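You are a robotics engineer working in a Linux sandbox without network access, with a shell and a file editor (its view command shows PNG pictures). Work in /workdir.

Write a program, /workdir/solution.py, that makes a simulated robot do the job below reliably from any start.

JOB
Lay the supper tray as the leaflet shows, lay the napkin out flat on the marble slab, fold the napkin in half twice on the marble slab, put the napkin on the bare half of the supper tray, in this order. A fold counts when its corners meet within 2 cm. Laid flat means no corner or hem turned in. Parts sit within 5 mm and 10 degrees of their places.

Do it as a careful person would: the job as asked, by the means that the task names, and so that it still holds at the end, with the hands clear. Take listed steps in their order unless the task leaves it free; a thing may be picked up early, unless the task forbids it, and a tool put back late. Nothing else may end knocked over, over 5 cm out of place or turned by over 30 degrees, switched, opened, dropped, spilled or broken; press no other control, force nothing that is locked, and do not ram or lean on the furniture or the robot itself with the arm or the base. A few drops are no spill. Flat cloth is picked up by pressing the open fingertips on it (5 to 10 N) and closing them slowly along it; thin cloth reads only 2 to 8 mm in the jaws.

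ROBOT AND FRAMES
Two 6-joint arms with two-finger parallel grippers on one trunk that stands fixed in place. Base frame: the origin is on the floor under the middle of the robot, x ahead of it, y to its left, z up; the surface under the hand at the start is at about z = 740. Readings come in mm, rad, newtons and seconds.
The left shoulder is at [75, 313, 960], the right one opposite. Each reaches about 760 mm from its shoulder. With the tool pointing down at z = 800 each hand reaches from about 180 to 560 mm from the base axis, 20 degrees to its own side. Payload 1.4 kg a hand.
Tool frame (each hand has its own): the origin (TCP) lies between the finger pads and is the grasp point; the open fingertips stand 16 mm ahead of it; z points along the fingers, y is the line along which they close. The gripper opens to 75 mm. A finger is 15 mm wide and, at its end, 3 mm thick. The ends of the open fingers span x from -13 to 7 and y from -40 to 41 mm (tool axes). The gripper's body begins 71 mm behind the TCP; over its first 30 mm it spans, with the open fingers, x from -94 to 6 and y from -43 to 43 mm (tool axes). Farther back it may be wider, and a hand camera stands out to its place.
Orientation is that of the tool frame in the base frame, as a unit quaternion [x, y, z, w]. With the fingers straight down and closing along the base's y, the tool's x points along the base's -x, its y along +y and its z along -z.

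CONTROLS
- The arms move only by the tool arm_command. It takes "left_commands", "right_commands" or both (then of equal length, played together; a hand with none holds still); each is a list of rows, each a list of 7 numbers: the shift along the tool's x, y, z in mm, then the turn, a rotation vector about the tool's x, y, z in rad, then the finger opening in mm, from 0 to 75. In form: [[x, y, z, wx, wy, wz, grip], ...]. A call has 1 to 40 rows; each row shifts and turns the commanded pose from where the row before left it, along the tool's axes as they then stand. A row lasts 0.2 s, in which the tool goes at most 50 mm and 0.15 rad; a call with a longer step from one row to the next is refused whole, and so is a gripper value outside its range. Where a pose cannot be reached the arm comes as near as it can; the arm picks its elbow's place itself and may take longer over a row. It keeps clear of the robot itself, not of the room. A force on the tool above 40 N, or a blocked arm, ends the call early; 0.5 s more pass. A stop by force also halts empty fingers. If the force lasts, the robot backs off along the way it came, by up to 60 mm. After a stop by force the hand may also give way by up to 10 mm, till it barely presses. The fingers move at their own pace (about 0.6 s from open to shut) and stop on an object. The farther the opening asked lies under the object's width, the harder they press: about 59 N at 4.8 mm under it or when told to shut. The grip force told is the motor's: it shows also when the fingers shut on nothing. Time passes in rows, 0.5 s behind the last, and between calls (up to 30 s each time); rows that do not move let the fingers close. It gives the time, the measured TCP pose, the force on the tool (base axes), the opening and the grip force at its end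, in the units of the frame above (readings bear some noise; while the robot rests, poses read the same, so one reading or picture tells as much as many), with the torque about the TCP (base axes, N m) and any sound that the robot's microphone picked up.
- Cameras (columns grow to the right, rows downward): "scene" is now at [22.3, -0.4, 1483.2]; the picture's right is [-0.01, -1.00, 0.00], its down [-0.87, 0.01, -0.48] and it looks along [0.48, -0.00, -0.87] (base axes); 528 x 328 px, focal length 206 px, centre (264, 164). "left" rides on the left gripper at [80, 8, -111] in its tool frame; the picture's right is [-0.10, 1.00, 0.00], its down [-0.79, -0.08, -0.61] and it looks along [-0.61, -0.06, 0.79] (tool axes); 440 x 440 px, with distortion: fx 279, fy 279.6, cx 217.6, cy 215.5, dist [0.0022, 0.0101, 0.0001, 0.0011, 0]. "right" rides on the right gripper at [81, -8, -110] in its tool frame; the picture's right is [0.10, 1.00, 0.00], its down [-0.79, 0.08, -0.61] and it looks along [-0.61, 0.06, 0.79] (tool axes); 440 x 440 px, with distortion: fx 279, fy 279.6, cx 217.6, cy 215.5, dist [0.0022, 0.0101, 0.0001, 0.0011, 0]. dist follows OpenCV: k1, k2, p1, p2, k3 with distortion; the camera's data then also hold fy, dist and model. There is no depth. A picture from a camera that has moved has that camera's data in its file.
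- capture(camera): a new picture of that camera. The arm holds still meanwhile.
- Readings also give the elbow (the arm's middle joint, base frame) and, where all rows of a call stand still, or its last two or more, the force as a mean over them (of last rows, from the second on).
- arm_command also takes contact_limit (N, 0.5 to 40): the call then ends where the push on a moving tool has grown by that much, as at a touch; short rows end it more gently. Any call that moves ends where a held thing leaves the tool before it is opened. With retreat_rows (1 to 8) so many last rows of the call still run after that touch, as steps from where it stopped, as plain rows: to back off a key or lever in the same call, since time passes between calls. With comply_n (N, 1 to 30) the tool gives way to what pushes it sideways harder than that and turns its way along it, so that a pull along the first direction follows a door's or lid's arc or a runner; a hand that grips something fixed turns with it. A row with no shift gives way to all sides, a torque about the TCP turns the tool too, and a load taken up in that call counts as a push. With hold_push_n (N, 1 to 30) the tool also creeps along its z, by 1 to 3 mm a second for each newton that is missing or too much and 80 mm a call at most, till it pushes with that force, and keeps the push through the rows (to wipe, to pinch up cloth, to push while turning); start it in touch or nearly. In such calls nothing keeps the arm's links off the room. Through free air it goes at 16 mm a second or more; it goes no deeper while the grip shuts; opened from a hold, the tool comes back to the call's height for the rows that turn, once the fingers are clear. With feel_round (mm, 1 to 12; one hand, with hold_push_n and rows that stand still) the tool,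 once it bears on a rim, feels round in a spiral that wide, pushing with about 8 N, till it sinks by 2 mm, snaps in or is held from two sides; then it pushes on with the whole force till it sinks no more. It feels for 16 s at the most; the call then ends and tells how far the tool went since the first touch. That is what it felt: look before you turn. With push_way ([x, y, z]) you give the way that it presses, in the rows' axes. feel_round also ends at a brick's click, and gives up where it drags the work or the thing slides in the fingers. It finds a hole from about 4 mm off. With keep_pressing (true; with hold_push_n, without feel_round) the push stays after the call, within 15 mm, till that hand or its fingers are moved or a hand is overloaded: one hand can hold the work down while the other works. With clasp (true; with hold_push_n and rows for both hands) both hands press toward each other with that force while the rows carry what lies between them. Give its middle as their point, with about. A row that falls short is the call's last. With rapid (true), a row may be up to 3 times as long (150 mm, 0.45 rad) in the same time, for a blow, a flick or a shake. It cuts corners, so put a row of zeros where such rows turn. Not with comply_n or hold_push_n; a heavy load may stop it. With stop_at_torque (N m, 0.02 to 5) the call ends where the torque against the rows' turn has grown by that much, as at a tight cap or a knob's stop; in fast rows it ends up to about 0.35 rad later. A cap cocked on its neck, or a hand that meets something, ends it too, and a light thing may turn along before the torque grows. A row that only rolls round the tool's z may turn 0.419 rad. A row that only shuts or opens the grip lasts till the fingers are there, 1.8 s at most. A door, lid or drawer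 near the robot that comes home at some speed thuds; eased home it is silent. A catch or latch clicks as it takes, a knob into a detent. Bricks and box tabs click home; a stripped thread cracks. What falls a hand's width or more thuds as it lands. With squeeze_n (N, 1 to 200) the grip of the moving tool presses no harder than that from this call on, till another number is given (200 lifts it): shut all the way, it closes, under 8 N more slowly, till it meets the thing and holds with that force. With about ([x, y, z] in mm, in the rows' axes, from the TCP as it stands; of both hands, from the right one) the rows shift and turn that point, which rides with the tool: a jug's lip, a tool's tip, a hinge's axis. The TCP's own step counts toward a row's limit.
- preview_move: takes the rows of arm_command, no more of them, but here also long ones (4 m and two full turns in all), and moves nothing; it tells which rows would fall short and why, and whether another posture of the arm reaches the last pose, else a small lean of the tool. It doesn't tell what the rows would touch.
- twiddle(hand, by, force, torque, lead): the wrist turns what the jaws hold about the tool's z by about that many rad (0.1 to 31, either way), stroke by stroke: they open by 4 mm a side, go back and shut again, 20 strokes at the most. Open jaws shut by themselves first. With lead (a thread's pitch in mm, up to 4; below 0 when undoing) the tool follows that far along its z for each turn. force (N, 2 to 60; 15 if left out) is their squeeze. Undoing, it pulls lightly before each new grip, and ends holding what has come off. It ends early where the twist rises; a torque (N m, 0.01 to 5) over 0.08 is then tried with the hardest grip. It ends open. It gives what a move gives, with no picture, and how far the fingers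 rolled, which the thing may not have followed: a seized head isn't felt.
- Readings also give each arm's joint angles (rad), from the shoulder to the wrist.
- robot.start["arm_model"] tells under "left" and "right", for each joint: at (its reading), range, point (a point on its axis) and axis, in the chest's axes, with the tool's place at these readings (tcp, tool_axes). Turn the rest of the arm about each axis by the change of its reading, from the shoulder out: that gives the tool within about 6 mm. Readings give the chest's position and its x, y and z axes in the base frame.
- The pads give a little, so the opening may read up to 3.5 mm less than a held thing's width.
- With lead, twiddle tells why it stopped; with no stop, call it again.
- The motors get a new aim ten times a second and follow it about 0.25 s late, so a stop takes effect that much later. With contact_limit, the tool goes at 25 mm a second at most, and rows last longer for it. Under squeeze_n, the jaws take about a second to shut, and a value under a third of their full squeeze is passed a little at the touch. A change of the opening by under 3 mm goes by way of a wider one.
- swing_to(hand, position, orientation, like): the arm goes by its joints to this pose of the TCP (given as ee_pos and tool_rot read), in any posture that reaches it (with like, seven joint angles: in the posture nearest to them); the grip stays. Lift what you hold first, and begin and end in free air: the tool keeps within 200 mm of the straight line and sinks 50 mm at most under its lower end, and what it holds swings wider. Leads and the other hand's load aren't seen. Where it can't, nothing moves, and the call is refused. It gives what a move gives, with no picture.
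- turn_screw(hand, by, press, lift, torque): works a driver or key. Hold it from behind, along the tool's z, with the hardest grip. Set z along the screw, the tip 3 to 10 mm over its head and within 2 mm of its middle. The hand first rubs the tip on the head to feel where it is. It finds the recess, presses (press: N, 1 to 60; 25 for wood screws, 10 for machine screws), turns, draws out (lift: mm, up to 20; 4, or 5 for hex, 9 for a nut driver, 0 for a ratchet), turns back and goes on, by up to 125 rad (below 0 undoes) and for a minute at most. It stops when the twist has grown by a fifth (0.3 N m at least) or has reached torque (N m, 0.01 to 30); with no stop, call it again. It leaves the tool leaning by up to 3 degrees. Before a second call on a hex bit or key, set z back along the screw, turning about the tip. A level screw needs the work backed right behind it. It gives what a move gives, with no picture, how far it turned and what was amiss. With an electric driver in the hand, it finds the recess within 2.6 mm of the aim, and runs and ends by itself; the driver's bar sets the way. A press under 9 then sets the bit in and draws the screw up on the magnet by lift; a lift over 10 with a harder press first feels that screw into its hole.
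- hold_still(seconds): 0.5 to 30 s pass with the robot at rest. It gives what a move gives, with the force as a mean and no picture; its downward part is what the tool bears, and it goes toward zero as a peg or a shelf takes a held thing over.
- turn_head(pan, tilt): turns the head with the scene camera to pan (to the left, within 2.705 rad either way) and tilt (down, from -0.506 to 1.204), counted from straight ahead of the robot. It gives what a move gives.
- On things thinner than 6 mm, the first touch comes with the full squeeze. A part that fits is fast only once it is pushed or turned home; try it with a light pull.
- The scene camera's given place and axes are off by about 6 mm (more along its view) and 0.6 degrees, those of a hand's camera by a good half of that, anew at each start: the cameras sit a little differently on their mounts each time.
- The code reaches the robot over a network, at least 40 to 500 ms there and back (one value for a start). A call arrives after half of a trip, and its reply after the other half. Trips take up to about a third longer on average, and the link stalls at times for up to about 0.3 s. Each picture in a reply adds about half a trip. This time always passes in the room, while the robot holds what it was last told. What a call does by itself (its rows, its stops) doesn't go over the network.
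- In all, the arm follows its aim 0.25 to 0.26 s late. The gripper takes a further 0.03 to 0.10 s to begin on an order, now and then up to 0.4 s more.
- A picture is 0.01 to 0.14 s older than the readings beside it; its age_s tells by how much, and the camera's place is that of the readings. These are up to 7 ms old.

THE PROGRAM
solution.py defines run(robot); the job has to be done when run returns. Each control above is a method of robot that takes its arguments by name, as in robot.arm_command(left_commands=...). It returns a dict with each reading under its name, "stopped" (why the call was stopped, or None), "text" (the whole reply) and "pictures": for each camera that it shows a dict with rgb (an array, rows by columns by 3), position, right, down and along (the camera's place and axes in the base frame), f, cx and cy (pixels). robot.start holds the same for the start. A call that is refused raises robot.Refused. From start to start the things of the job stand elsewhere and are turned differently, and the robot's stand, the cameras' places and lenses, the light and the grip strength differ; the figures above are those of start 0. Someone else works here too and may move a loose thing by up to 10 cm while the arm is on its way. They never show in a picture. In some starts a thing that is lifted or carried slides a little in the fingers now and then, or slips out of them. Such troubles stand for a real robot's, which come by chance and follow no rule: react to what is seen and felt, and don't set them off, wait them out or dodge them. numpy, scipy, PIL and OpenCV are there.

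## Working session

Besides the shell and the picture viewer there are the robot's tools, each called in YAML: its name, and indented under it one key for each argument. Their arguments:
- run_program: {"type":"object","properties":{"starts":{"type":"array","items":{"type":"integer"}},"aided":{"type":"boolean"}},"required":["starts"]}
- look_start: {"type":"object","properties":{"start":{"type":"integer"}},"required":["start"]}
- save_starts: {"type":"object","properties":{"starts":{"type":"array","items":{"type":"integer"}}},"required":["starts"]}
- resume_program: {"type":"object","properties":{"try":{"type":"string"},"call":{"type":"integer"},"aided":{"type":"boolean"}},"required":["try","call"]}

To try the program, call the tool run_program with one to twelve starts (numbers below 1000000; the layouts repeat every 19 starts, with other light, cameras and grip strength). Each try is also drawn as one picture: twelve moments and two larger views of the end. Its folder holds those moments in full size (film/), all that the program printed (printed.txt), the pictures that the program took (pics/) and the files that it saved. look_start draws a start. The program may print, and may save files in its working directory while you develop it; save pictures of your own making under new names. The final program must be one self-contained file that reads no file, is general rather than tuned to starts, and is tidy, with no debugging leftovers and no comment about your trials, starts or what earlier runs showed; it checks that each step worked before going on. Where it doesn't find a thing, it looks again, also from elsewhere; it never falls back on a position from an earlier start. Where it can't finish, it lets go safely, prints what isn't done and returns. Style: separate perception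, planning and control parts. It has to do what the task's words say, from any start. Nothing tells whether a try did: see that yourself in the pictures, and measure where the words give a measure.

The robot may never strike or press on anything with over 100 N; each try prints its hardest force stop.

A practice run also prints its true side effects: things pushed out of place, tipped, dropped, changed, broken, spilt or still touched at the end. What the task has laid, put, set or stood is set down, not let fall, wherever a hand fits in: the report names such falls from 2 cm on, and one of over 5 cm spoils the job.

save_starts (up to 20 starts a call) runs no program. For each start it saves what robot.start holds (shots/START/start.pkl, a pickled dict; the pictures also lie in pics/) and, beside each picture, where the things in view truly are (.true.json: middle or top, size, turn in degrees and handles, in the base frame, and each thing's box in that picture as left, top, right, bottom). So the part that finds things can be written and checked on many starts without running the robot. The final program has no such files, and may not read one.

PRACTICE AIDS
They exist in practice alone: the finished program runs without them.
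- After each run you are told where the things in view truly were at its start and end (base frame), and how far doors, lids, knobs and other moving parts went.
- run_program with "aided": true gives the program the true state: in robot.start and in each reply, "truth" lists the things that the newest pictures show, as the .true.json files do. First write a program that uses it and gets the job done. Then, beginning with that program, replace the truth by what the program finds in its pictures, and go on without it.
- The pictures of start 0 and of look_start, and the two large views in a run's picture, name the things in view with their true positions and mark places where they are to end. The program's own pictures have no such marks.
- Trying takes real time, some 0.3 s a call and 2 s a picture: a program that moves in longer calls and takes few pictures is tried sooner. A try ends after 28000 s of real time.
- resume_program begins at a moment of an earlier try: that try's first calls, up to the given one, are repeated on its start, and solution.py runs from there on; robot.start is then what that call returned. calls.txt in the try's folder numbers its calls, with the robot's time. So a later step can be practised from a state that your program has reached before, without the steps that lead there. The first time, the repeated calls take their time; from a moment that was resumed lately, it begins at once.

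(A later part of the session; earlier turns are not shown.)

```bash
cd /workdir; cat dev/p9_cloth.py
```

```text
# ======================================================================================
# The job: the napkin
# ======================================================================================

STUB = 30.0             # this much of a pinched hem stands between the fingers
TAUT = 9.0              # each hand is told to go this much farther than a held hem lets it


class NapkinWork:
    """Corners are counted anticlockwise from the near right one."""

    def __init__(self, hands, table, tray):
        self.hands, self.slab, self.tray = hands, table.slab.middle, tray
        self.turned, self.mishaps = False, 0
        board_edge = table.board.middle[1] - np.abs(table.board.axes[1]) @ table.board.half
        left = min(self.slab[1] + 15, self.slab[1] / 2 + 112, board_edge - 160)
        self.middle = at_height([max(402, self.slab[0] - 42), max(left, self.slab[1] - 45)], TABLE_Z)

    def look(self, middle=None, half=(165, 165)):
        """Looks where the napkin should be; if it isn't all there, looks again where it is seen."""
        hands, middle = self.hands, self.middle if middle is None else middle
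        for _ in range(2):
            hands.park(hands.right)
            points = middle + np.array(combinations(*np.outer(half, np.linspace(-1, 1, 7)), [0])).T
            views = hands.look_at(hands.left, points, 130 + 1.45 * max(half), 0)
            self.views = views  #D
            try:
                self.napkin = Napkin(views, middle, self.tray.box())
                if self.napkin.all_seen:
                    break
            except Trouble:
                middle = at_height(self.slab - [0, 110, 0], TABLE_Z)
                self.napkin = Napkin(hands.look_over(middle - [220, 380, 0], middle + [220, 380, 0]), middle, self.tray.box(), 420)
            P('AGAIN', self.napkin.middle - middle)  #D
            middle = at_height(self.napkin.middle, middle[2])
        return self.napkin

    def plan_hems(self, takes, laters, bite=28.0, dip=0.5):
        """Pinches for the left hand or for both. A take is a corner, its neighbour, and the distance from the corner.

        The inner finger comes down a bite from the hem; after a mishap the pinch is varied."""
        bite, dip, further = np.array([bite, dip, 0]) + [(0, 0, 0), (0, 0, 4), (4, -1, 8), (-3, 1.5, 0)][self.mishaps % 4]
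        hems = [self.napkin.hem_point(corner, toward, distance + further) for corner, toward, distance in takes]
        wishes = [(point + (bite / 2 - 6) * inward, inward, later) for (point, inward), later in zip(hems, laters)]
        return self.hands.plan_touches(self.hands.both[:len(takes)], wishes, pinch_track(bite + 12, bite / 2 - 1, dip))

    def lay_down(self, arm):
        hands, closing = self.hands, way(heading(arm.axes()[:, 1]))
        outward = closing * np.sign(closing @ (arm.tips() - self.napkin.middle))
        if arm.tips()[2] > TABLE_Z + 60:
            outward = unit([-1, 0.7 if arm is hands.left else -0.7, 0])
            hands.park(hands.other(arm))
            hands.carry([arm], [[(self.middle + d * outward + z * UP, arm.axes())] for d, z in ((-60, 240), (130, 12))], 20)
        hands.let_go([arm], outward)

    def put_down(self):
        """After a mishap: a hand that still holds cloth lays it down, and both hands rise."""
        for arm in sorted(self.hands.both, key=Arm.holds):
            if arm.holds():
                with suppress(Trouble):
                    self.lay_down(arm)
            if arm.holds() or arm.tips()[2] < TABLE_Z + 65:
                arm.set_grip([15, 30, 45])
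                with suppress(Trouble):
                    self.hands.shift([arm], 55 * UP, 12)

    def draw_out(self):
        """Pulls the crumpled napkin by its far left part, so that two corners lie apart and within reach."""
        hands, arms, napkin = self.hands, [self.hands.left], self.napkin
        inward = unit(napkin.middle - napkin.corners[2])
        point = napkin.corners[2] + 30 * inward
        hands.pinch(arms, hands.plan_touches(arms, [(point, inward, None)], pinch_track(50, 1, 0), 1))
        pull = self.middle + [70, 112, 0] - point
        hands.glide(arms, [0.1 * pull + 20 * UP, 0.95 * pull + 20 * UP, pull], 15)
        hands.glide(arms, [30 * UP, 80 * UP], 10, [15, 30, 45])

    def plan_spread(self, first, second, insets):
        chord = wrap(heading(self.napkin.corners[first] - self.napkin.corners[second]) - np.pi / 2)
        takes = [(first, second, insets[0]), (second, first, insets[1])]
        inwards = np.array([heading(self.napkin.hem_point(*take)[1]) for take in takes])
        turns = -chord - wrap(inwards - chord, np.pi)
        laters = [(self.middle + [-120, y, 0], angle, 0) for y, angle in zip((110, -110), inwards + turns)]
        return self.plan_hems(takes, laters), turns, NAPKIN_SIDE - sum(insets)

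    def spread(self):
        """Lifts the napkin by two corners, lets it hang with a taut hem and lays it down toward the robot."""
        hands, arms, middle = self.hands, self.hands.both, self.middle
        plan, turns, width = self.choose_spread()
        starts, held = hands.pinch(arms, plan)
        between, centre = starts[0] - starts[1], starts.mean(0)
        chord, half = wrap(heading(between) - np.pi / 2), norm(between) / 2 + 4

        def station(point, share=1.0):
            across = half * way((1 - share) * chord + np.pi / 2)
            return [(point + side * across, about(UP, share * turned) @ axes) for side, turned, axes in zip((1, -1), turns, held)]

        above, hang = at_height(centre + 70 * unit(self.napkin.middle - centre), 880), middle + [80, 0, 300]
        hands.carry(arms, [station(above, 0), station(at_height((above + middle) / 2, 980), 0.4),
                           station(middle + [20, 0, 290], 0.8), station(hang)], 25)
        while (arms[1].miss() - arms[0].miss())[1] / 2 < TAUT - 2 and half < width / 2 + TAUT:
            half = min(half + 8, width / 2 + TAUT)
            hands.carry(arms, [station(hang)], 6)
        path = [(168, 295), (166, 266), (105, 242), (22, 158), (-58, 78), (-122, 10)]
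        hands.carry(arms, [station(middle + [x, 0, z]) for x, z in path], 15)
        hands.let_go(arms, way(np.pi), length=37)
        self.turned = self.napkin.area > 0.6 * NAPKIN_SIDE ** 2

    def turn_hem_out(self):
        """Both hands scoop the near hem outward, where it has fallen back over the cloth."""
        hems = [self.napkin.hem_point(*take) for take in ((3, 0, 40), (0, 3, 40))]
        depths = np.clip((NAPKIN_SIDE - self.napkin.sides()[[2, 0]]) / 2 + 24, 36, 50)
        self.hands.smooth(self.hands.both, [(point + depth * inward, -inward) for (point, inward), depth in zip(hems, depths)], SCOOP)

    def stroke(self, point, outward, *manner):
        """Strokes with the nearer hand, or with the other if that one can't."""
        for arm in self.hands.nearer_first(point):
            try:
                self.hands.park(self.hands.other(arm))
                return self.hands.smooth([arm], [(point, outward)], *manner)
            except Trouble as trouble:
                P("TROUBLE stroke", trouble)  #D
                self.put_down()

    def iron_corner(self, corner, dent):
        (point, first), (_, second) = [self.napkin.hem_point(corner, (corner + side) % 4, 0) for side in (1, -1)]
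        inward = unit(first + second)
        self.stroke(point + max(48, 1.6 * dent + 12) * inward, -inward)

    def iron_corners(self):
        for corner, dent in enumerate(self.napkin.dents()[0]):
            if dent > 12:
                self.iron_corner(corner, dent)

    def lay_flat(self, steps=()):
        steps, self.turned = list(steps), False
        for _ in range(14):
            napkin = self.look()
            right, far, left, near = napkin.sides() / NAPKIN_SIDE
            if self.turned and napkin.is_spread() and steps[-2:] != [self.iron_corners] * 2:
                if napkin.dents()[0].max() < (20 if steps[-1] == self.iron_corners else 12):
                    return
                steps.append(self.iron_corners)
            elif self.mishaps and norm(napkin.middle - self.middle) > 70 / self.mishaps and steps[-1] != self.centre:
                steps.append(self.centre)
            elif not steps or napkin.area < 0.6 * NAPKIN_SIDE ** 2 and steps[-3:] == [self.spread] * 3:
                steps.append(self.draw_out)
            elif min(far, near) > 0.92 and 0.76 < min(right, left) < 0.93 and steps[-2:] != [self.turn_hem_out] * 2:
                steps.append(self.turn_hem_out)
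            else:
                steps.append(self.spread)
            P("STEP", steps[-1].__name__)  #D
            self.attempt(steps[-1])
        raise Trouble("the napkin doesn't lie flat")

    def slide(self, shift):
        """Presses both fingertips on the napkin's leading side and draws it along."""
        napkin, ahead = self.napkin, unit(shift)
        point = napkin.middle + 0.55 * min(((napkin.hull - napkin.middle) @ ahead).max(), 160) * ahead
        P('SLIDE', shift)  #D
        self.hands.smooth([self.hands.left], [(point, ahead)], np.array([[0, 0, 0, 50], [norm(shift), 0, 0, 50]]))

    def centre(self):
        self.slide(self.middle - self.napkin.middle)

    def attempt(self, step):
        try:
            step()
            self.mishaps = 0
        except Trouble as trouble:
            P("TROUBLE", trouble, [a.stopped for a in self.hands.both])  #D
            self.mishaps += 1
            self.put_down()
        return not self.mishaps

    def choose_spread(self):
        napkin = self.napkin
        crumpled = napkin.area < 0.6 * NAPKIN_SIDE ** 2
        for first, second in [(3, 0), (1, 0), (0, 1)] if crumpled else [(1, 0), (0, 1), (3, 0)]:
            try:
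                return self.plan_spread(first, second, (32, 12) if crumpled else (12, 12))
            except Trouble:
                continue
        raise Trouble("no two corners are within reach")

    def fold(self, arms, takes, lift, drag, bite, dip, stubs, aside, height, lean):
        """Takes an edge over to the opposite one, and follows that one if it slides meanwhile."""
        hands, napkin = self.hands, self.napkin
        sources, goals = np.swapaxes([napkin.counterparts(*take) for take in takes], 0, 1)
        ahead = unit((goals - sources).sum(0))
        across, sides = np.cross(UP, ahead), np.linspace(1, -1, len(arms))[:, None] * (len(arms) - 1)
        laters = [(goal - (drag + 20) * ahead + 20 * UP, heading(ahead), 2) for goal in goals]
        starts, held = hands.pinch(arms, self.plan_hems(takes, laters, bite, dip))
        if max(arm.opening for arm in arms) > 5.5:
            raise Trouble("the cloth is wedged between the fingertips")
        if len(arms) == 1 and arms[0].opening < 1.85 and self.mishaps < 2:
            raise Trouble("the fingers hold one layer only")
        held = [about(UP, wrap(heading(ahead) - heading(axes[:, 1]), np.pi)) @ axes for axes in held]
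        aside += (starts + [arm.miss() for arm in arms] - sources).mean(0) @ across
        P('ASIDE', round(aside, 1), round(bite))  #D

        def go(ends, forward, *path, step=10):
            hands.carry(arms, [[(end + d * forward + z * UP, about(np.cross(UP, forward), share * lean) @ axes)
                                for end, axes in zip(ends, held)] for d, z, share in path], step)

        def follow(views, known):
            return [napkin.motion([view], ahead, *motion) for view, motion in zip(views, known)]

        def landing():
            ends = np.array([spin @ goal + shift for goal, (spin, shift) in zip(goals, motions)])
            leftward = unit(ends[0] - ends[-1] + motions[0][0] @ across)
            forward = np.cross(leftward, UP)
            return ends.mean(0) + (sides * half + aside) * leftward - np.outer(stubs, forward), forward

        go(starts + TAUT * sides * across, ahead, *lift)
        views = [arm.look() for arm in arms]
        motions = follow(views, [napkin.motion(views, ahead, np.eye(3), -drag * ahead, 7.5 + drag / 2.4)] * len(arms))
        watched(napkin, motions, goals, arms)  #D
        if len(arms) == 1 and napkin.still_lies(views[0], takes[0][0]):
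            go(starts, ahead, (30, 50, 0), (0, 11, 0))
            hands.let_go(arms, -ahead, 10)
            raise Trouble("a layer of the napkin stayed behind")
        half = norm(arms[0].tips() + arms[0].miss() - arms[-1].tips() - arms[-1].miss()) / 2 + 2
        free = NAPKIN_SIDE / 2 - STUB
        go(*landing(), (4 - free, free - 6, 0.2), (-0.55 * free, 0.78 * free, 0.55), (-0.27 * free, 0.43 * free, 0.9))
        motions = follow([arm.look() for arm in arms], motions)
        watched(napkin, motions, goals, arms)  #D
        ends, forward = landing()
        go(ends, forward, (-10, height + 10, 1), (-3, height, 1), (0, height, 1), step=5)
        for arm in arms:
            arm.settle(1.5, 3)
        hands.let_slip(arms, forward)
        return ends + np.outer(stubs, forward), forward

    def fold_away(self):
        """The first fold: both hands take the near hem to the far one."""
        hands, self.flat = self.hands, self.napkin.weave
        lacking = at_height([258, self.tray.pose[0][1] + 148, 0] - self.napkin.frame()[[0, 3]].min(0), 0)
        if lacking.max() > 18:
            self.slide(np.maximum(lacking, 0))
            self.look()
        hems, forward = self.fold(hands.both, [(3, 0, 19), (0, 3, 24)], lift=[(0, 25, 0), (0, 80, 0), (0, 160, 0), (15, 124, 0)],
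                                  drag=92, bite=29, dip=0.5, stubs=(19, 35), aside=5.5, height=17, lean=0)
        self.attempt(lambda: hands.smooth(hands.both, [(hem - 60 * forward + UP, forward) for hem in hems]))
        self.look(hems.mean(0) - 70 * forward, (95, 165))
        P('STAGE fold1')  #D

    def hang_out(self):
        """Lifts the halved napkin by its fold, so that a turned hem drops out, and lays it down again."""
        hands, arms = self.hands, self.hands.both
        hems = [self.napkin.hem_point(*take) for take in ((3, 0, 18), (0, 3, 18))]
        plan = hands.plan_touches(arms, [(point + 5 * inward, inward, None) for point, inward in hems], pinch_track(42, 17, 1.5))
        starts, held = hands.pinch(arms, plan, 9)
        ahead = unit(hems[0][1] + hems[1][1])
        ends = starts + np.outer([TAUT, -TAUT], np.cross(UP, ahead))
        path = (0, 25), (25, 84), (84, 150), (160, 150), (158, 128), (97, 104), (50, 60), (0, 12)
        hands.carry(arms, [[(end + d * ahead + z * UP, axes) for end, axes in zip(ends, held)] for d, z in path], 12)
        hands.let_go(arms, -ahead, 12, 34)
        self.look(self.napkin.middle, (95, 165))
        P('STAGE fold1')  #D

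    def fold_leftward(self):
        """The second fold: the left hand takes both layers of the right edge to the left one.

        Where the right edge is the longer one, the top layer juts out over the lower one there: the bite is deeper."""
        right, _, left, _ = self.napkin.sides()
        (hem,), forward = self.fold([self.hands.left], [(0, 1, right / 2 + 4)], lift=[(0, 25, 0), (30, 62, 0), (80, 85, 0)], drag=9,
                                    bite=np.interp(right - left, [-3, 4], [33, 38]), dip=2, stubs=(35,), aside=-4.5, height=25, lean=1.1)
        self.look(hem - 70 * forward, (95, 95))
        P('STAGE fold2')  #D
        self.iron_open_corner()

    def iron_open_corner(self):
        napkin = self.napkin
        point, inward = napkin.hem_point(2, 3, 25)
        outward = unit(0.6 * np.cross(UP, inward) - inward)
        for distance in (115, 55) if napkin.evenness(2, 65, 85) < 0.27 else (60,):
            self.stroke(point - distance * outward + 2 * UP, outward)
        self.look(napkin.middle + 15 * outward, (95, 95))
        P('STAGE ironed', self.napkin.is_folded(2))  #D

    def even_up(self):
        """Stretches the top layer's far hem, and works that layer outward where it stays short of the lower ones."""
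        point, inward = self.napkin.hem_point(2, 1, 70)
        self.stroke(point + 17 * inward + 2 * UP, np.cross(inward, UP), STRETCH, 13)
        self.look(self.napkin.middle, (95, 95))
        P('STAGE stretched')  #D
        for _ in range(3):
            gap, point, inward = max((self.napkin.shortfall(toward, self.flat) for toward in (1, 3)), key=lambda found: found[0])
            if not 9.5 < gap < 45:
                break
            plog('even', round(gap), np.round(inward[:2]))  #D
            self.stroke(point + (gap + 10.5 - min(gap, 18) / 2) * inward + UP, -inward, shuffle_track(min(gap, 18)), 13)
            self.look(self.napkin.middle, (95, 95))
            P('STAGE even')  #D

    def move_to_tray(self):
        """Takes the folded napkin by its closed corner and draws it over the tray's rim."""
        hands, arms, frame, bare = self.hands, [self.hands.left], self.napkin.frame(), self.tray.point([-56, 4, 0])
        inward, ahead = unit(frame[2] - frame[0]), way(-0.75 * np.pi)
        wish = frame[0] + 13 * inward, inward, (bare, heading(-ahead), 0)
        (start,), (held,) = hands.pinch(arms, hands.plan_touches(arms, [wish], pinch_track(48, 24, 2), 10))
        held = about(UP, wrap(heading(-ahead) - heading(inward))) @ held
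        goal = at_height(bare + 73 * ahead, TABLE_Z)
        bend = goal - 70 * ahead + self.V['z'] * UP
        for point in [start + [0, -20, 40], bend + [0, 120, 0], bend, goal + 20 * UP]:
            if point[1] < start[1] or point[2] < TABLE_Z + 30:
                hands.carry(arms, [[(point, held)]], 12)
                plog('carried', tp(arms))  #D
        hands.let_go(arms, ahead, 19, 30)

    def fold_twice(self):
        steps = []
        for _ in range(12):
            napkin = self.napkin
            if napkin.is_folded(2):
                return self.even_up()
            if napkin.is_spread():
                steps.append(self.fold_away)
            elif napkin.misshape(1) < 45:
                even = napkin.is_folded(1) or steps.count(self.hang_out) > 1
                steps.append(self.fold_leftward if even else self.hang_out)
            elif napkin.area > 0.4 * NAPKIN_SIDE ** 2:
                self.lay_flat([self.fold_away])
                continue
            elif steps.count(self.iron_open_corner) < 2:
                steps.append(self.iron_open_corner)
            else:
                break
            if not self.attempt(steps[-1]):
                self.look(napkin.middle)
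        raise Trouble("the napkin's corners don't meet")

    def put_on(self, tray):
        self.tray, bare = tray, tray.point([-64, 0, TRAY_FLOOR])
        for _ in range(4):
            moved = self.attempt(self.move_to_tray)
            napkin = self.look(bare if moved else self.napkin.middle, (95, 95))
            P('STAGE tray', napkin.middle - bare, napkin.sides())  #D
            if np.abs(napkin.middle - bare)[:2].max() < 30:
                return
        raise Trouble("the napkin isn't on the tray's bare half")
```

```bash
cd /workdir; cat dev/p7_hands.py dev/p5_clothplan.py dev/p9z_job.py
```

```text
# ======================================================================================
# Control: both arms among the things on the table
# ======================================================================================

class Hands:
    """Both arms; they keep clear of each other and of the solids."""

    LOW_THINGS = Box([400, 0, TABLE_Z], [900, 1500, 40])    # a hand that travels stays above this

    def __init__(self, robot):
        self.robot = robot
        self.both = self.left, self.right = [Arm(robot, "left"), Arm(robot, "right")]
        self.solids = []

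    def other(self, arm):
        return self.right if arm is self.left else self.left

    def obstacles(self, arms):
        return [*self.solids, *[arm_solid(a.model, a.q, a.opening) for a in self.both if a not in arms]]

    def room(self, arm, opening, alone=False):
        solids = [self.LOW_THINGS, *self.obstacles(self.both if alone else [arm])]
        return lambda q: arm_clearance(arm.model, q, opening, solids, arm.load)

    def travel(self, arm, q, grip=None, step=40, make_way=True):
        """Goes to motor angles through free air; the other arm makes way if it must."""
        opening = max(arm.opening, grip or 0)
        for _ in range(3):
            try:
                path = free_path(arm.model, arm.aim, q, self.room(arm, opening), step)
            except Trouble:
                if not make_way:
                    raise
                self.park(self.other(arm))
                path = free_path(arm.model, arm.aim, q, self.room(arm, opening), step)
            if arm.follow(path, grip):
                return arm.learn()
            if arm.stopped:
                break
        raise Trouble("an arm was stopped on its way")

    def polar(self, arm, bearing, radius, z, roll=0, tilt=0):
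        """Motor angles for a pose given from the arm's own base, in degrees."""
        bearing, roll, tilt = np.radians([bearing, roll, tilt])
        q, _ = arm.model.solve(at_height(arm.model.kin.base + radius * way(bearing), z), tool_axes(bearing + roll, tilt))
        return np.clip(q, arm.model.kin.low, arm.model.kin.high)

    def park(self, arm):
        q = self.polar(arm, 45 if arm is self.left else -20, 280, 975)
        if np.abs(q - arm.aim).max() > 0.02:
            self.travel(arm, q, make_way=False)

    def withdraw(self):
        """Opens both hands and takes them away from the work."""
        for arm in self.both:
            with suppress(Trouble, self.robot.Refused):
                arm.set_grip([min(arm.opening + 20, 75)] * 3)
                self.park(arm)

    def look_at(self, arm, points, distance, grip=None, most=3):
        """Pictures that together show the points."""
        unseen, views = np.ones(len(points), bool), []
        opening = arm.opening if grip is None else grip
        example = View(self.robot.start["pictures"][arm.side], arm.model, arm.q, opening)
        while unseen.any() and len(views) < most:
            q, sees = plan_view(example, arm.aim, points, unseen, distance, self.room(arm, opening, alone=True))
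            if not len(q) or not sees[0, unseen].any():
                break
            self.travel(arm, q[0], grip)
            views.append(arm.look())
            unseen &= ~sees[0]
        if not views:
            raise Trouble("a place can't be looked at")
        return views

    def nearer_first(self, point):
        return sorted(self.both, key=lambda arm: norm((point - arm.model.kin.base)[:2]))

    def look_over(self, low, high):
        """Pictures of the table within these bounds, each part by the nearer arm."""
        points, views = Grid(low, high, 50).points().reshape(-1, 3), []
        for arm, side in zip(self.both, (points[:, 1] >= 0, points[:, 1] < 0)):
            if side.any():
                self.park(self.other(arm))
                views += self.look_at(arm, points[side], 380, 0, 7)
        return views

    def look_closely(self, point, screens):
        """Two pictures of a point from different sides."""
        views = []
        for arm in self.nearer_first(point):
            self.park(self.other(arm))
            while len(views) < 2:
                q = plan_close_view(arm.model, arm.aim, point, views, screens, self.room(arm, 75))
                if not len(q):
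                    break
                self.travel(arm, q[0], 75)
                views.append(arm.look())
            if views:
                return views
        raise Trouble("a place can't be looked at")

    @staticmethod
    def move_straight(arm, pose, step):
        if not arm.follow(straight_path(arm.model, arm.aim, [pose], step)):
            raise Trouble("a hand was stopped")

    def shift(self, arms, offset, step):
        if not drive({arm: arm.line(offset, step) for arm in arms}):
            raise Trouble("a hand was stopped")

    def carry(self, arms, stations, step, grips=None):
        """Takes the fingertips through stations: a point and wanted axes for each hand."""
        paths = plan_carry([a.model for a in arms], [a.aim for a in arms], stations, self.obstacles(arms), step)
        if not drive(dict(zip(arms, paths)), grips):
            raise Trouble("the napkin slipped, or a hand was stopped")

    def glide(self, arms, offsets, step, grips=None):
        self.carry(arms, [[(arm.tips() + offset, arm.axes()) for arm in arms] for offset in offsets], step, grips)

    def plan_touches(self, arms, wishes, track, weight=3.0):
        return plan_touches([arm.model for arm in arms], wishes, track, self.obstacles(self.both), weight)

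    def rub(self, arms, plan, force):
        """Presses the fingertips down and takes them along a planned track."""
        stops, openings = plan
        grips = np.linspace(openings[0], openings[-1], int((np.ptp(openings) or 40) / 4) + 2)
        self.travel(arms[0], stops[0][0], grips[0])
        if len(arms) == 2:
            try:
                self.travel(arms[1], stops[1][0], grips[0], make_way=False)
            except Trouble:
                self.travel(arms[1], stops[1][0], grips[0])
                self.travel(arms[0], stops[0][0], grips[0], make_way=False)
        if not drive({arm: np.linspace(q[0], q[1], 4)[1:] for arm, q in zip(arms, stops)}):
            raise Trouble("a hand was stopped")
        commands = {}
        for arm, q in zip(arms, stops):
            arm.settle(1.5, 2)
            down = arm.leading(np.linspace(q[1], q[2], 4)[1:])[:-2]
            along = arm.pressing(resample(q[2:], np.abs(openings - openings[0]) + np.arange(len(openings)) / 99, len(grips)), force)
            commands[arm] = down + [(down[-1] + along[0]) / 2] + along[:1] * 2 + along + along[-1:] * 3 + [q[-1]]
        if not drive(commands, np.r_[[grips[0]] * 6, grips], lead=False):
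            raise Trouble("a hand was stopped")

    def pinch(self, arms, plan, force=8.0):
        """Gives where the fingertips hold the cloth, and their axes."""
        self.rub(arms, plan, force)
        self.shift(arms, 12 * UP, 6)
        if not all(arm.holds() for arm in arms):
            raise Trouble("the fingers closed on nothing")
        return at_height([arm.tips() for arm in arms], TABLE_Z), [arm.axes() for arm in arms]

    def let_go(self, arms, ahead, height=9.0, length=40.0, pull=0.0):
        """Pulls on, opens and sweeps the held hem forward with the hind finger, so that it falls flat."""
        held = [(at_height(arm.tips(), TABLE_Z + height + 13 * abs(arm.axes()[2, 1])), arm.axes()) for arm in arms]
        for distances, grips in (([15], [0] * int(pull / 4) + [7, 14, 20, 26]), ([26, length], 26)):
            for arm in arms:
                arm.settle(2.5, 2)
            self.carry(arms, [[(point + (pull + d) * ahead, axes) for point, axes in held] for d in distances], 4, grips)
        self.glide(arms, [25 * UP, 60 * UP - 25 * ahead], 12)

    def let_slip(self, arms, ahead):
        """Opens while the hind finger stays where it is, and rises so that the held hem is tipped forward."""
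        plog('landed', tp(arms), round(arms[0].axes()[2, 1], 2))  #D
        lean = abs(arms[0].axes()[2, 1])
        self.glide(arms, [18 * ahead + 15 * lean * UP], 3, [6, 12, 18, 24, 30])
        plog('opened')  #D
        clear = 20 * lean ** 3 * ahead
        self.glide(arms, [clear + 4 * ahead + 14 * (1 - lean ** 3) * UP, clear + 16 * ahead + 30 * UP, clear + 55 * UP], 8)
        plog('risen')  #D

    def smooth(self, arms, wishes, track=STROKE, force=5.0):
        """One fingertip pins the cloth while the other strokes away from it and lays over what stands up."""
        self.rub(arms, self.plan_touches(arms, [(*wish, None) for wish in wishes], track, 6), force)
        self.glide(arms, [20 * UP, 55 * UP - 20 * wishes[0][1]], 12, max(track[-1, 3], 11))


# ======================================================================================
# Planning: hands on the cloth
# ======================================================================================

PINCH_OPENING = 40.0


def pinch_track(opening=PINCH_OPENING, slide=13.0, dip=0.5):
    """A track has rows of: the hand's way ahead, its rise, the lean that lowers the hind finger, and the opening."""
    return np.array([[0, 0, dip / opening, opening], [slide, 0, dip / opening, 0]])


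def shuffle_track(gap):
    """The front finger stands on a lower layer that shows by this gap; the hind one draws the top layer toward it."""
    opening, closing = gap + 12, gap + 6
    return np.array([[0, 0, 0, opening], [closing / 2, 0, 0, opening - closing]])


STROKE = np.array([[0, 0, 0.05, 0], [9, 0, 0.05, 10], [45, 0, 0.05, 70]])
STRETCH = np.array([[0, 0, 0, 42], [16, 0, 0, 74]])
SCOOP = np.array([[0, 0, 0.03, 0], [11, 0, 0.03, 17], [21, 6, 0.3, 38], [31, 6, 0.22, 55], [41, 1, 0.04, 73]])


def touch_options(model, point, ahead, later, track, solids, weight):
    """Costs and motor angles (hovering, just above, along the track) of the ways to touch at a point, best first.

    The fingers are to move along ahead. later is a place where they must be able to move along another heading,
    that heading, and the cost of having to lean otherwise there."""
    pleat = heading(ahead) + np.pi / 2
    yaw, tilt = combinations(pleat + np.radians(np.arange(-180, 180, 7.5)), np.radians(np.arange(-20, 50, 5.0)))
    stops = np.vstack([track[0], track[0], track, track[-1]])
    stops[[0, 1, -1], 1] += 14
    axes = about(way(pleat + wrap(yaw - pleat, np.pi))[:, None], -stops[:, 2]) @ tool_axes(yaw, tilt)[:, None]
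    places = point + stops[:, :2] @ [ahead, UP] - axes @ TIPS
    places[:, 0] -= 52 * axes[:, 0, :, 2]
    q, good = model.solve(places, axes)
    cost = np.abs(tilt) + tilt ** 2 + 0.15 * q[:, 1, 5] ** 2 + weight * np.abs(wrap(yaw - pleat, np.pi))
    if later is not None:
        place, later_yaw = later[0], yaw + later[1] - heading(ahead)
        then, reached = model.solve(place - tool_axes(later_yaw, tilt) @ TIPS, tool_axes(later_yaw, tilt))
        roll = wrap(later_yaw - model.kin.bearing(place))
        cost = cost + 4 * np.maximum(np.abs(roll) - 1.85, 0) + later[2] * ~(reached & (then[:, 2] > 0.75) & (tilt > -0.1))
    q, cost = q[good.all(1), :-1], cost[good.all(1)]
    room = np.min([arm_clearance(model, q[:, k], opening, solids) for k, opening in enumerate(stops[:-1, 3])], 0)
    order = np.argsort(np.where(room > 3, cost, np.inf))[:(room > 3).sum()]
    return cost[order], q[order]


def best_together(models, options):
    """The cheapest of each arm's options such that the arms stay well apart; None if there is none."""
    if not all(len(cost) for cost, _ in options):
        return None
    if len(models) == 1:
        return [options[0][1][0]]
    coarse = np.r_[0, 1, 28:30, 30:39:2, 39:42, 44:55]
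    (first, radii), (second, _) = [model.balls(q[:150], PINCH_OPENING, False) for model, (_, q) in zip(models, options)]
    first, second, radii = first[..., coarse, :], second[..., coarse, :], radii[coarse]
    costs = options[0][0][:150, None] + options[1][0][:150]
    order, best, choice = np.argsort(costs, axis=None), np.inf, None
    for start in range(0, len(order), 300):
        a, b = np.unravel_index(order[start:start + 300], costs.shape)
        if costs[a[0], b[0]] >= best:
            break
        spare = gap_between(first[a], radii, second[b], radii).min(1) - ARM_GAP
        total = costs[a, b] + np.where(spare > 6, np.maximum(30 - spare, 0) / 60, np.inf)
        if total.min() < best:
            best, choice = total.min(), [options[0][1][a[total.argmin()]], options[1][1][b[total.argmin()]]]
    return choice


def plan_touches(models, wishes, track, solids, weight=3.0):
    """Each arm's motor angles, and the openings, for wishes of a point, a way ahead and a later need."""
    found = best_together(models, [touch_options(model, *wish, track, solids, weight) for model, wish in zip(models, wishes)])
    if not found:
        raise Trouble("the napkin can't be reached there")
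    return found, track[:, 3]


def plan_carry(models, starts, stations, solids, step):
    """Paths that take the fingertips through stations (a point and wanted axes for each hand), leaning as needed."""
    twist, lean, aside = combinations(np.radians([-90, -60, -40, -25, -12, 0, 12, 25, 40, 60, 90]),
                                      np.radians(np.arange(-36, 79, 6)), np.radians([-30, -15, 0, 15, 30]))
    paths = [[q] for q in starts]
    for station in stations:
        options = []
        for model, path, (point, wanted) in zip(models, paths, station):
            place, before = model.pose(path[-1])
            bearing = model.kin.bearing(point)
            axes = about(way(bearing), aside) @ about(way(bearing - np.pi / 2), lean) @ about(UP, twist) @ wanted
            spin = turn_vector(before.T @ axes)
            share = np.array([[1 / 3], [2 / 3], [1.0]])
            axes = before @ turn(spin[:, None] * share)
            tips = place + before @ TIPS
            q, good = model.solve(tips + (point - tips) * share - axes @ TIPS, axes)
            cost = 1.3 * np.abs(twist) + 0.6 * np.hypot(lean, aside) + 0.3 * norm(spin) + 2 * np.maximum(0.75 - q[:, -1, 2], 0)
            q, cost = q[good.all(1)], cost[good.all(1)]
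            cost = cost + np.where(arm_clearance(model, q, PINCH_OPENING, solids).min(1) > 4, 0, np.inf)
            order = np.argsort(cost)[:np.isfinite(cost).sum()]
            options.append((cost[order], q[order]))
        found = best_together(models, options)
        if not found:
            P("carry", np.round(station[0][0]), [len(c) for c, _ in options])  #D
            raise Trouble("the napkin can't be carried there")
        ends = [q[-1] for q in found]
        lines = [np.array([path[-1], *straight_path(model, path[-1], [model.pose(end)], step)])
                 for model, path, end in zip(models, paths, ends)]
        for path, line in zip(paths, lines):
            path += list(resample(line, np.arange(len(line)), max(map(len, lines)))[1:])
    return [path[1:] for path in paths]


# ======================================================================================
# The job as a whole
# ======================================================================================

# The first pictures: the hand's bearing, reach, height, roll, tilt and opening.
SURVEY = {"right": [(45, 300, 985, 0, 0, 75), (30, 400, 930, 60, 0, 75), (60, 380, 985, -20, 15, 0), (75, 380, 960, -70, 0, 75),
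                    (55, 330, 930, 20, -8, 0), (15, 280, 985, 40, 0, 75), (0, 260, 985, 0, 0, 75)],
          "left": [(70, 250, 985, 0, 0, 0), (52, 370, 985, -10, 12, 0), (40, 390, 950, -75, 0, 75), (30, 250, 985, 0, 0, 0),
                   (15, 380, 985, 0, 15, 0), (-5, 400, 930, 70, 0, 75), (-25, 250, 985, 0, 0, 0), (-45, 400, 950, 50, 0, 75),
                   (-25, 340, 890, 0, -15, 75), (10, 330, 990, -60, 0, 75)]}


def survey(hands):
    """Looks over the table with both hands and calibrates the arms by these pictures."""
    calibration, views = Calibration([arm.model for arm in hands.both]), []
    hands.travel(hands.left, hands.polar(hands.left, *SURVEY["left"][0][:5]), 0)
    for arm in (hands.right, hands.left):
        own = []
        for *pose, opening in SURVEY[arm.side]:
            hands.travel(arm, hands.polar(arm, *pose), opening)
            own.append(arm.look())
            calibration.add(own[-1])
        calibration.tips[arm.side] = find_fingertips([view for view in own if view.opening > 70])
        arm.model.white = find_white(own)
        views += own
    calibration.solve()
    table = Table(views)
    calibration.decks = [table.board, Box(table.tray.middle - 7 * UP, [160, 105, 4], table.tray.axes)]
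    calibration.solve((2, 1.2, 0.8, 0.6, 0.6, 0.6))
    DEV.note('models', **{a.side: dict(errors=a.model.errors) for a in hands.both})  #D
    return Table(views), views


def run(robot):
    hands = Hands(robot)
    undone = ["lay the tray", "lay the napkin flat", "fold it twice", "put it on the tray", "check the tray"]
    try:
        table, views = survey(hands)
        tray_work = TrayWork(hands, table, views)
        tray_work.lay_all()
        undone.pop(0)
        napkin_work = NapkinWork(hands, table, tray_work.tray)
        napkin_work.lay_flat()
        undone.pop(0)
        napkin_work.fold_twice()
        undone.pop(0)
        tray_work.check_all()
        napkin_work.put_on(tray_work.tray)
        undone.pop(0)
        tray_work.check_all()
    except (Trouble, robot.Refused) as trouble:
        print(f"Not done: {', '.join(undone)} ({trouble})")
    finally:
        hands.withdraw()
    finish(hands, tray_work)  #D
```

```bash
cd /workdir; cat dev/p3_napkin.py dev/p6_control.py
```

```text
# ======================================================================================
# Perception: the napkin
# ======================================================================================

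NAPKIN_SIDE = 288.0
CHECKS, CHECK_PITCH = 12, 23.3      # whole dark checks along a side, and their spacing


class Napkin:
    """The napkin's outline from above, and its four outermost corners, anticlockwise from the near right one."""

    def __init__(self, views, middle, tray, reach=260):
        grid = Grid(middle - reach, middle + reach)
        points = grid.points(middle[2] + 3)
        red, seen = mosaic(views, points, lambda view: view.redness)
        red = seen * (red - np.median(red[seen & (np.abs(red) < 0.12)]))
        self.tray = tray
        cloth = self.cover(views, red, points, 1)
        outlines = cv2.findContours(cloth, cv2.RETR_EXTERNAL, cv2.CHAIN_APPROX_NONE)[0]
        outline = max(outlines, key=cv2.contourArea, default=None)
        if outline is None or cv2.contourArea(outline) < 5000:
            raise Trouble("the napkin is not in view")
        self.grid, self.area, self.pattern = grid, cv2.contourArea(outline), blur(cloth_shade(red), 1.5)
        self.looks = cloth_looks(red, cloth, 1)
        self.all_seen = cv2.erode(np.uint8(seen), disc(4))[outline[:, 0, 1], outline[:, 0, 0]].mean() > 0.94
        self.outline = at_height(grid.place(outline[:, 0]), TABLE_Z)
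        self.hull = at_height(grid.place(cv2.convexHull(outline)[:, 0]), TABLE_Z)
        self.corners = widest_four(self.hull)
        self.middle = self.corners.mean(0)
        self.weave = Weave(grid, red, self.frame())

    def cover(self, views, red, points, step):
        """1 where the napkin lies, on a grid of that step. The tray is as red as its stripes, but more yellow."""
        yellow, _ = mosaic(views, points, lambda view: view.warmth - view.redness - view.model.white @ [1, -1])
        tray = (self.tray.distance(points) < 14) & (yellow > 0.22)
        cloth = np.uint8(red > np.where(tray, 0.55, 0.1)) & cv2.dilate(np.uint8(red > 0.6), disc(22 // step))
        return cv2.morphologyEx(cv2.erode(cloth, disc(1 // step)), cv2.MORPH_CLOSE, disc(12 // step))

    def box(self):
        return Box((self.hull.min(0) + self.hull.max(0)) / 2, np.ptp(self.hull, axis=0) / 2 + [-10, -10, 55])

    def edge(self, start, end, low, high):
        """A point and the direction of the outline between low and high mm along the way from start to end."""
        ahead = unit(end - start)
        inward = np.cross(UP, ahead) * np.sign(np.cross(ahead, self.middle - start)[2])
        along, across = (self.outline - start) @ ahead, (self.outline - start) @ inward
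        stops = np.linspace(low, high, 24)
        depth = np.array([across[np.abs(along - stop) < 4].min(initial=99) for stop in stops])
        slope = np.median((depth[12:] - depth[:12]) / (stops[12] - stops[0]))
        return start + np.median(depth - slope * stops) * inward, unit(ahead + slope * inward)

    def frame(self):
        """Where the corners would be if the four sides ran straight on."""
        sides = zip(self.corners, np.roll(self.corners, -1, 0))
        lines = [self.edge(a, b, 0.08 * norm(b - a), 0.92 * norm(b - a)) for a, b in sides]
        return np.array([crossing(*lines[k - 1], *lines[k]) for k in range(4)])

    def hem_point(self, corner, toward, distance):
        """The point of the edge at that distance from a corner, and the way inward there."""
        if self.weave.is_whole():
            return self.weave.hem_point(corner, toward, distance)
        start, end, other = self.corners[[corner, toward, (2 * corner - toward) % 4]]
        point, ahead = self.edge(start, end, max(distance - 25, 4), distance + 35)
        meeting = crossing(point, ahead, *self.edge(start, other, 4, 40))
        inward = np.cross(UP, ahead) * np.sign(np.cross(end - start, self.middle - start)[2])
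        return point + (distance + np.clip((meeting - point) @ ahead, -6, 6)) * ahead, inward

    def counterparts(self, corner, toward, distance):
        """A point of an edge, and the point of the opposite edge on which a fold has to lay it."""
        if self.weave.is_whole():
            return [self.hem_point(*edge, distance)[0] for edge in ((corner, toward), ((2 * corner - toward) % 4, (corner + 2) % 4))]
        point = self.frame()[[corner, toward]].mean(0)
        return [point, 2 * self.frame().mean(0) - point]

    def dents(self):
        """How far the outline stays from each corner of the weave, and from each of its hems."""
        rim = np.array([[self.weave.place(at) for at in row] for row in np.linspace(self.weave.corners, np.roll(self.weave.corners, -1, 0), 13)])
        gaps = norm(rim[:, :, None] - self.outline).min(-1)
        return gaps[0], gaps[2:-2].max(0)

    def sides(self):
        frame = self.frame()
        return norm(np.roll(frame, -1, 0) - frame)

    def is_spread(self):
        return self.weave.is_whole() and self.dents()[1].max() < 14 and self.sides()[0] > 275

    def evenness(self, corner, *distances):
        """How plainly the checks show on the way in from a corner: about 0.45 where the cloth is smooth."""
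        frame = self.frame()
        ways = unit(frame[[(corner + 1) % 4, corner - 1]] - frame[corner])
        patch = Grid([-24, -24], [24, 24]).points(0).reshape(-1, 3)
        shades = sample(self.pattern, self.grid.pixel(frame[corner] + np.outer(distances, unit(ways.sum(0)))[:, None] + patch))
        shades = unit(shades - shades.mean(1, keepdims=True)) / len(patch) ** 0.5
        return np.abs(shades @ np.exp(2j * np.pi * patch @ self.weave.ways.T / CHECK_PITCH ** 2)).min()

    def misshape(self, times):
        """How far the sides are from those of a napkin folded so many times."""
        return np.abs(self.sides() - np.tile([NAPKIN_SIDE / 2, NAPKIN_SIDE / times], 2) - 2).max()

    def is_folded(self, times):
        return self.misshape(times) < 20 and min(self.evenness(corner, 65, 85) for corner in (times, 2)) > 0.2

    def shortfall(self, toward, flat):
        """How far the top layer of four stays inside the outline beside the open corner, that point, and the way inward.

        flat is the weave as it was before the napkin was folded."""
        hems = flat.corners[1] * [1, -1]
        expected = self.weave.number(self.frame().mean(0)) + [2.95, 2.9]
        number = hems + np.round(expected - hems) + unit(flat.corners[toward] - flat.corners[2])
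        point, inward = self.hem_point(2, toward, CHECK_PITCH + 4)
        return (self.weave.place(number) - point) @ inward, point, inward

    def still_lies(self, view, corner):
        """Whether the view shows cloth where that corner lay."""
        patch = self.frame()[corner] + 30 * unit(self.middle - self.frame()[corner])
        red, seen = mosaic([view], Grid(patch - 20, patch + 20, 2).points(), lambda view: view.redness)
        return seen.mean() > 0.3 and (red[seen] > 0.5).mean() > 0.1

    def glimpse(self, view, ahead, spin, shift):
        """Points on and around the cloth that a hand sees ahead of it, moved back by a motion, and their shades."""
        points = self.grid.points(TABLE_Z + 3)[::2, ::2]
        now = points @ spin.T + shift
        red, seen = mosaic([view], now, lambda view: view.redness)
        red = seen * (red - np.median(view.redness[(view.clear > 0) & (np.abs(view.redness) < 0.12)]))
        seen = cv2.erode(np.uint8(seen), disc(3)) & cv2.dilate(np.uint8(self.looks[::2, ::2] > 1), disc(20)) > 0
        seen &= ((now - view.tool[0] - view.tool[1] @ TIPS) @ ahead > 12) & (norm(now - view.place) < 1.9 * (view.place[2] - TABLE_Z))
        some = slice(None, None, seen.sum() // 600 + 1)
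        return points[seen][some], cloth_looks(red, self.cover([view], red, now, 2), 2)[seen][some]

    def misfit(self, places, shades, pivot, tried):
        """How ill the shades fit under each tried motion: a shift in x and y, and a turn about the pivot."""
        fits = []
        for part in np.array_split(tried, 16):
            before = (places - pivot - at_height(part, 0)[:, None]) @ about(UP, part[:, 2]) + pivot
            fits.append(np.abs(sample(self.looks, self.grid.pixel(before)) - shades).mean(1))
        return np.concatenate(fits) + 0.02 * ((tried / [30, 30, 0.1]) ** 2).sum(1)

    def motion(self, views, ahead, spin, shift, reach=11):
        """Renews the turn and shift that the cloth has made, by its checks and its edge, within reach of the known one."""
        glimpses = [self.glimpse(view, ahead, spin, shift) for view in views]
        glimpses = [(places, shades) for places, shades in glimpses if len(places) > 240]
        if not glimpses:
            return spin, shift
        pivot, best = np.vstack([places for places, _ in glimpses]).mean(0), np.zeros(3)
        for steps, count in (([3.6, 3.6, 0.015 + reach / 3000], int(reach / 3.6)), ([0.6, 0.6, 0.005], 3)):
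            tried = best + np.array(combinations(*[np.arange(-n, n + 1) for n in (count, count, 4)])).T * steps
            best = tried[sum(self.misfit(*glimpse, pivot, tried) for glimpse in glimpses).argmin()]
        more = about(UP, best[2])
        return spin @ more, shift + spin @ (pivot + at_height(best, 0) - more @ pivot)


class Weave:
    """The whole dark checks of the top layer, numbered away from the robot and to the left."""

    def __init__(self, grid, red, frame):
        soft = blur(np.minimum(red, 0.7), 3)
        points = at_height(grid.place(np.argwhere((soft == cv2.dilate(soft, disc(7))) & (soft > 0.42))[:, ::-1]), TABLE_Z)
        if not len(points):
            raise Trouble("the napkin's checks are not in view")
        ways = self.ways = CHECK_PITCH * unit([frame[1] + frame[2] - frame[0] - frame[3], frame[2] + frame[3] - frame[0] - frame[1]])
        reached = [norm(points - frame.mean(0)).argmin()]
        numbers = [np.zeros(2)]
        for check, number in zip(reached, numbers):
            for step in np.vstack([np.eye(2), -np.eye(2)]):
                misses = norm(points - points[check] - step @ ways)
                if misses.min() < 6 and misses.argmin() not in reached:
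                    reached.append(misses.argmin())
                    numbers.append(number + step)
        self.points, self.numbers = points[reached], np.array(numbers)
        self.numbers -= [max(range(1 - CHECKS, 1), key=lambda first: ((line >= first) & (line < first + CHECKS)).sum())
                         for line in self.numbers.T]
        self.count = ((self.numbers >= 0) & (self.numbers < CHECKS)).all(1).sum()
        (near, far), (right, left) = [self.hems(grid, soft, axis) for axis in (0, 1)]
        self.corners = np.array([[near, right], [far, right], [far, left], [near, left]])

    def hems(self, grid, soft, axis):
        """The numbers of two opposite hems: one lies half a pitch out, the other runs through a further row of checks."""
        low, high = [sample(soft, grid.pixel([self.place(np.roll([row, along], axis)) for along in range(CHECKS)])).mean()
                     for row in (-0.85, CHECKS - 0.15)]
        return (-0.95, CHECKS - 0.5) if low > high else (-0.5, CHECKS - 0.05)

    def is_whole(self):
        return self.count > CHECKS * (CHECKS - 1) + 4

    def number(self, point):
        return self.numbers[0] + self.ways @ (point - self.points[0]) / CHECK_PITCH ** 2

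    def place(self, number):
        """Where the cloth at these numbers would lie if it ran on flat from the inner checks nearby."""
        offsets = self.numbers - number
        far = norm(offsets) + 9 * ((self.numbers < 1) | (self.numbers > CHECKS - 2)).any(1)
        weights = np.exp(-(far - far.min()) ** 2 / 8)[:, None]
        return np.linalg.lstsq(np.c_[offsets, 1 + 0 * far] * weights, self.points * weights, rcond=None)[0][2]

    def hem_point(self, corner, toward, distance):
        along = unit(self.corners[toward] - self.corners[corner])
        point, further = [self.place(self.corners[corner] + along * (distance / CHECK_PITCH + more)) for more in (0, 3)]
        return point, np.cross(UP, unit(further - point)) * (1 if toward == (corner + 1) % 4 else -1)


def cloth_shade(redness):
    """0 on the marble, 0.4 on the napkin's pink stripes and 1 on its dark checks."""
    return np.interp(redness, [0.03, 0.14, 0.7], [0, 0.4, 1])


def cloth_looks(redness, cover, step):
    """The shade, raised all over the napkin so that its edge counts for more than its checks."""
    return blur(cover * (1.5 + cloth_shade(redness)), 1.5 / step)


def crossing(first, first_way, second, second_way):
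    sine = np.cross(first_way, second_way)[2]
    return first + first_way * np.cross(second - first, second_way)[2] / (sine if abs(sine) > 0.05 else np.inf)


def widest_four(hull):
    """The four points of a convex outline that span the largest area."""
    height = np.cross((hull[None] - hull[:, None])[:, :, None], (hull[None] - hull[:, None])[:, None])[..., 2]
    a, c = np.unravel_index((height.max(2) - height.min(2)).argmax(), height.shape[:2])
    corners = hull[[a, height[a, c].argmin(), c, height[a, c].argmax()]]
    return np.roll(corners, -corners.sum(1).argmin(), 0)


# ======================================================================================
# Control: one arm
# ======================================================================================

class Arm:
    """Moves one arm along paths of motor angles, making up for the joints' friction."""

    STIFFNESS = np.array([80.0, 80, 80, 12, 10, 10])    # N m per rad

    def __init__(self, robot, side):
        self.robot, self.side, self.model = robot, side, ArmModel(robot.start, side)
        self.wear = np.ones(6)      # this arm's friction as a share of the usual one
        self.q, self.lag, self.sense = self.model.kin.at, np.zeros(6), np.zeros(6)
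        self.commanded, self.grip, self.load, self.weight = None, 75.0, None, 0.0
        self.read(robot.start)
        self.aim = self.q

    def read(self, reply, path=()):
        for q in [*path, np.array(reply[f"{self.side}_joint angles"])[JOINTS]]:
            self.lag, self.q = np.clip(self.lag + q - self.q, -ArmModel.BACKLASH, ArmModel.BACKLASH), q
        self.opening = reply[f"{self.side}_opening"]
        self.force = np.array(reply.get(f"{self.side}_mean force", reply[f"{self.side}_wrist_force"]))
        self.stopped = reply.get("stopped")

    def pose(self):
        return self.model.pose(self.q - self.lag)

    def tips(self):
        """Where the fingertips are meant to be."""
        place, axes = self.model.pose(self.aim)
        return place + axes @ TIPS

    def holds(self):
        return self.grip == 0 and self.opening > 0.95

    def miss(self):
        return self.pose()[0] - self.model.pose(self.aim)[0]

    def axes(self):
        return self.model.pose(self.aim)[1]

    def line(self, offset, step):
        place, axes = self.model.pose(self.aim)
        return straight_path(self.model, self.aim, [(place + offset, axes)], step)

    def trailing(self, q):
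        """How far each joint trails its command by friction, and how far it sags; both grow with the reach."""
        place, axes, points, joint_axes = self.model.kin.chain(q)
        links = np.diff([*points[1:4], place + axes @ [-35, 0, -110]], axis=0)
        levers = np.r_[1, links @ way(self.model.kin.bearing(points[3])) / 300]
        friction = [0.45, levers @ [0.78, 1.06, 0.46, 0.77], levers @ [0.44, 0, 0.76, 0.4], 1.24, 1.17, 0.98]
        sag = np.radians([0, levers @ [0.3, 0.2, -0.16, -0.42], 0.2, 0, 0, 0])
        sag += np.cross(joint_axes, (place - points) / 1000) @ (-self.weight * UP) / self.STIFFNESS
        return self.wear * np.radians(np.maximum(friction, 0.4)), sag

    def pressing(self, path, force):
        """Commands under which the fingertips slide along a path and press down with that force."""
        commands, moved = [], np.zeros(6)
        for before, q in zip([path[0], *path], path):
            place, axes, points, joint_axes = self.model.chain(q)
            bend = np.cross(joint_axes, (place + axes @ TIPS - points) / 1000) @ (-force * UP) / self.STIFFNESS
            friction, moved = self.trailing(q)[0], np.clip(moved + (q - before) / 0.006, -2, 2)
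            sense = np.clip(np.clip(2 * bend / friction, -1, 1) * [0, 1, 1, 1, 1, 0] + moved, -1, 1)
            commands.append(q + bend + 0.75 * sense * friction)
        return commands

    def look(self):
        picture = self.robot.capture(camera=self.side)["pictures"][self.side]
        return View(picture, self.model, self.q - self.lag, self.opening)

    def sync(self):
        """Sets the commanded pose, which is unknown at the start and after a stop, to the measured one."""
        kin = self.model.kin
        self.aim = np.clip(self.q, kin.low, kin.high)
        place, axes = self.commanded = kin.pose(self.aim)
        try:
            self.read(self.robot.swing_to(hand=self.side, position=place.tolist(),
                                          orientation=Rotation.from_matrix(axes).as_quat().tolist(),
                                          like=np.insert(self.aim, 2, 0.0).tolist()))
            return True
        except self.robot.Refused:
            return False

    def rows(self, commands, grips):
        rows = []
        for q, grip in zip(commands, grips):
            (start, start_axes), (end, end_axes) = self.commanded, self.model.kin.pose(q)
            spin = turn_vector(start_axes.T @ end_axes)
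            count = int(max(np.linalg.norm(end - start) / 49, np.linalg.norm(spin) / 0.147)) + 1
            for step in range(count):
                shift = (start_axes @ turn(spin * step / count)).T @ (end - start) / count
                rows.append([*shift.tolist(), *(spin / count).tolist(), float(grip)])
            self.commanded = end, end_axes
        return rows

    def leading(self, path):
        """Commands for a path: each joint's command leads by its friction, and rests at the end."""
        commands, self.sense = [], np.zeros(6)
        for before, q in zip([self.q - self.lag, *path], path):
            self.sense = np.clip(self.sense + (q - before) / 0.003, -1, 1)
            friction, sag = self.trailing(q)
            commands.append(q - sag + self.sense * (0.92 * friction + ArmModel.BACKLASH))
        return commands + [commands[-1], path[-1] - sag]

    def learn(self):
        """After a move through free air: what the joints fell short by tells of their friction."""
        short = self.sense * (self.aim - self.q + self.lag) / self.trailing(self.q)[0] - 0.08 * np.abs(self.sense)
        self.wear = np.clip(self.wear + 0.06 * np.clip(short, -0.3, 0.3), 0.6, 1.5)

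    def send(self, commands, grips=None, **options):
        return drive({self: commands}, grips, lead=False, **options)

    def set_grip(self, openings):
        """Moves the fingers through these openings while the arm stands still."""
        self.grip = float(openings[-1])
        self.read(self.robot.arm_command(**{f"{self.side}_commands": [[0.0] * 6 + [float(o)] for o in openings]}))
        if self.stopped:
            self.commanded, self.aim = None, self.q

    def follow(self, path, grips=None, **options):
        return drive({self: path}, grips, **options)

    def settle(self, tolerance=1.2, tries=4):
        """Nudges the joints until the hand is at its aim."""
        self.nudge(lambda q: self.aim if norm(self.miss()) > tolerance else None, tries)

    def steer(self, point, goal):
        """Nudges the wrist alone until a point, given in the tool's axes, is right above the goal."""
        def wanted(q):
            place, axes, points, joint_axes = self.model.chain(q)
            place = place + axes @ point
            turns = np.linalg.solve(np.cross(joint_axes, place - points)[3:5, :2].T, (goal - place)[:2])
            return q + np.r_[0, 0, 0, np.clip(turns, -0.04, 0.04), 0] if norm((goal - place)[:2]) > 0.7 else None

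        self.nudge(wanted, 5)
        self.aim = self.q - self.lag

    def nudge(self, wanted, tries):
        """Gives the joints short pushes toward wanted(q), harder ones where they stick, until that is None."""
        lead, (friction, sag), aim = np.full(6, 0.85), self.trailing(self.aim), self.aim
        for _ in range(tries):
            before, goal = self.q, wanted(self.q - self.lag)
            if goal is None:
                break
            miss = goal - self.q + self.lag
            side = np.sign(miss) * (np.abs(miss) > [0.0012, 0.0012, 0.0015, 0.0015, 0.002, 0.008])
            self.send([goal - sag + side * (lead * friction + ArmModel.BACKLASH)] * 2 + [goal - sag])
            self.aim, left = aim, (goal - self.q + self.lag) * side
            lead = np.clip(lead + np.where(np.abs(self.q - before) < 0.0012, 0.17 * np.abs(side), left / friction), 0.3, 2)


def drive(paths, grips=None, lead=True, **options):
    """Plays equally long paths on one arm or both; tells whether they ran to their end."""
    rows, known = {}, {}
    for arm, path in paths.items():
        known[arm] = arm.commanded is not None or arm.sync()
        commands = np.clip(arm.leading(path) if lead else path, arm.model.kin.low, arm.model.kin.high)
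        openings = np.atleast_1d(arm.grip if grips is None else grips)
        rows[arm] = arm.rows(commands, np.pad(openings, (0, len(commands) - len(openings)), "edge"))
        arm.grip, arm.aim = float(openings[-1]), path[-1]
    length = max(map(len, rows.values()))
    for arm in rows:
        rows[arm] += [[0.0] * 6 + [arm.grip]] * (length - len(rows[arm]))
    done = True
    for first in range(0, length, 40):
        reply = arm.robot.arm_command(**{f"{a.side}_commands": rows[a][first:first + 40] for a in rows}, **options)
        for arm, path in paths.items():
            arm.read(reply, path[:-1] if lead else ())
            if reply["stopped"] or "hand out of reach" in reply["text"]:
                arm.aim, known[arm], done = arm.q, False, False
        if not done:
            break
    for arm in paths:
        if not known[arm]:
            arm.commanded = None
    return done
```

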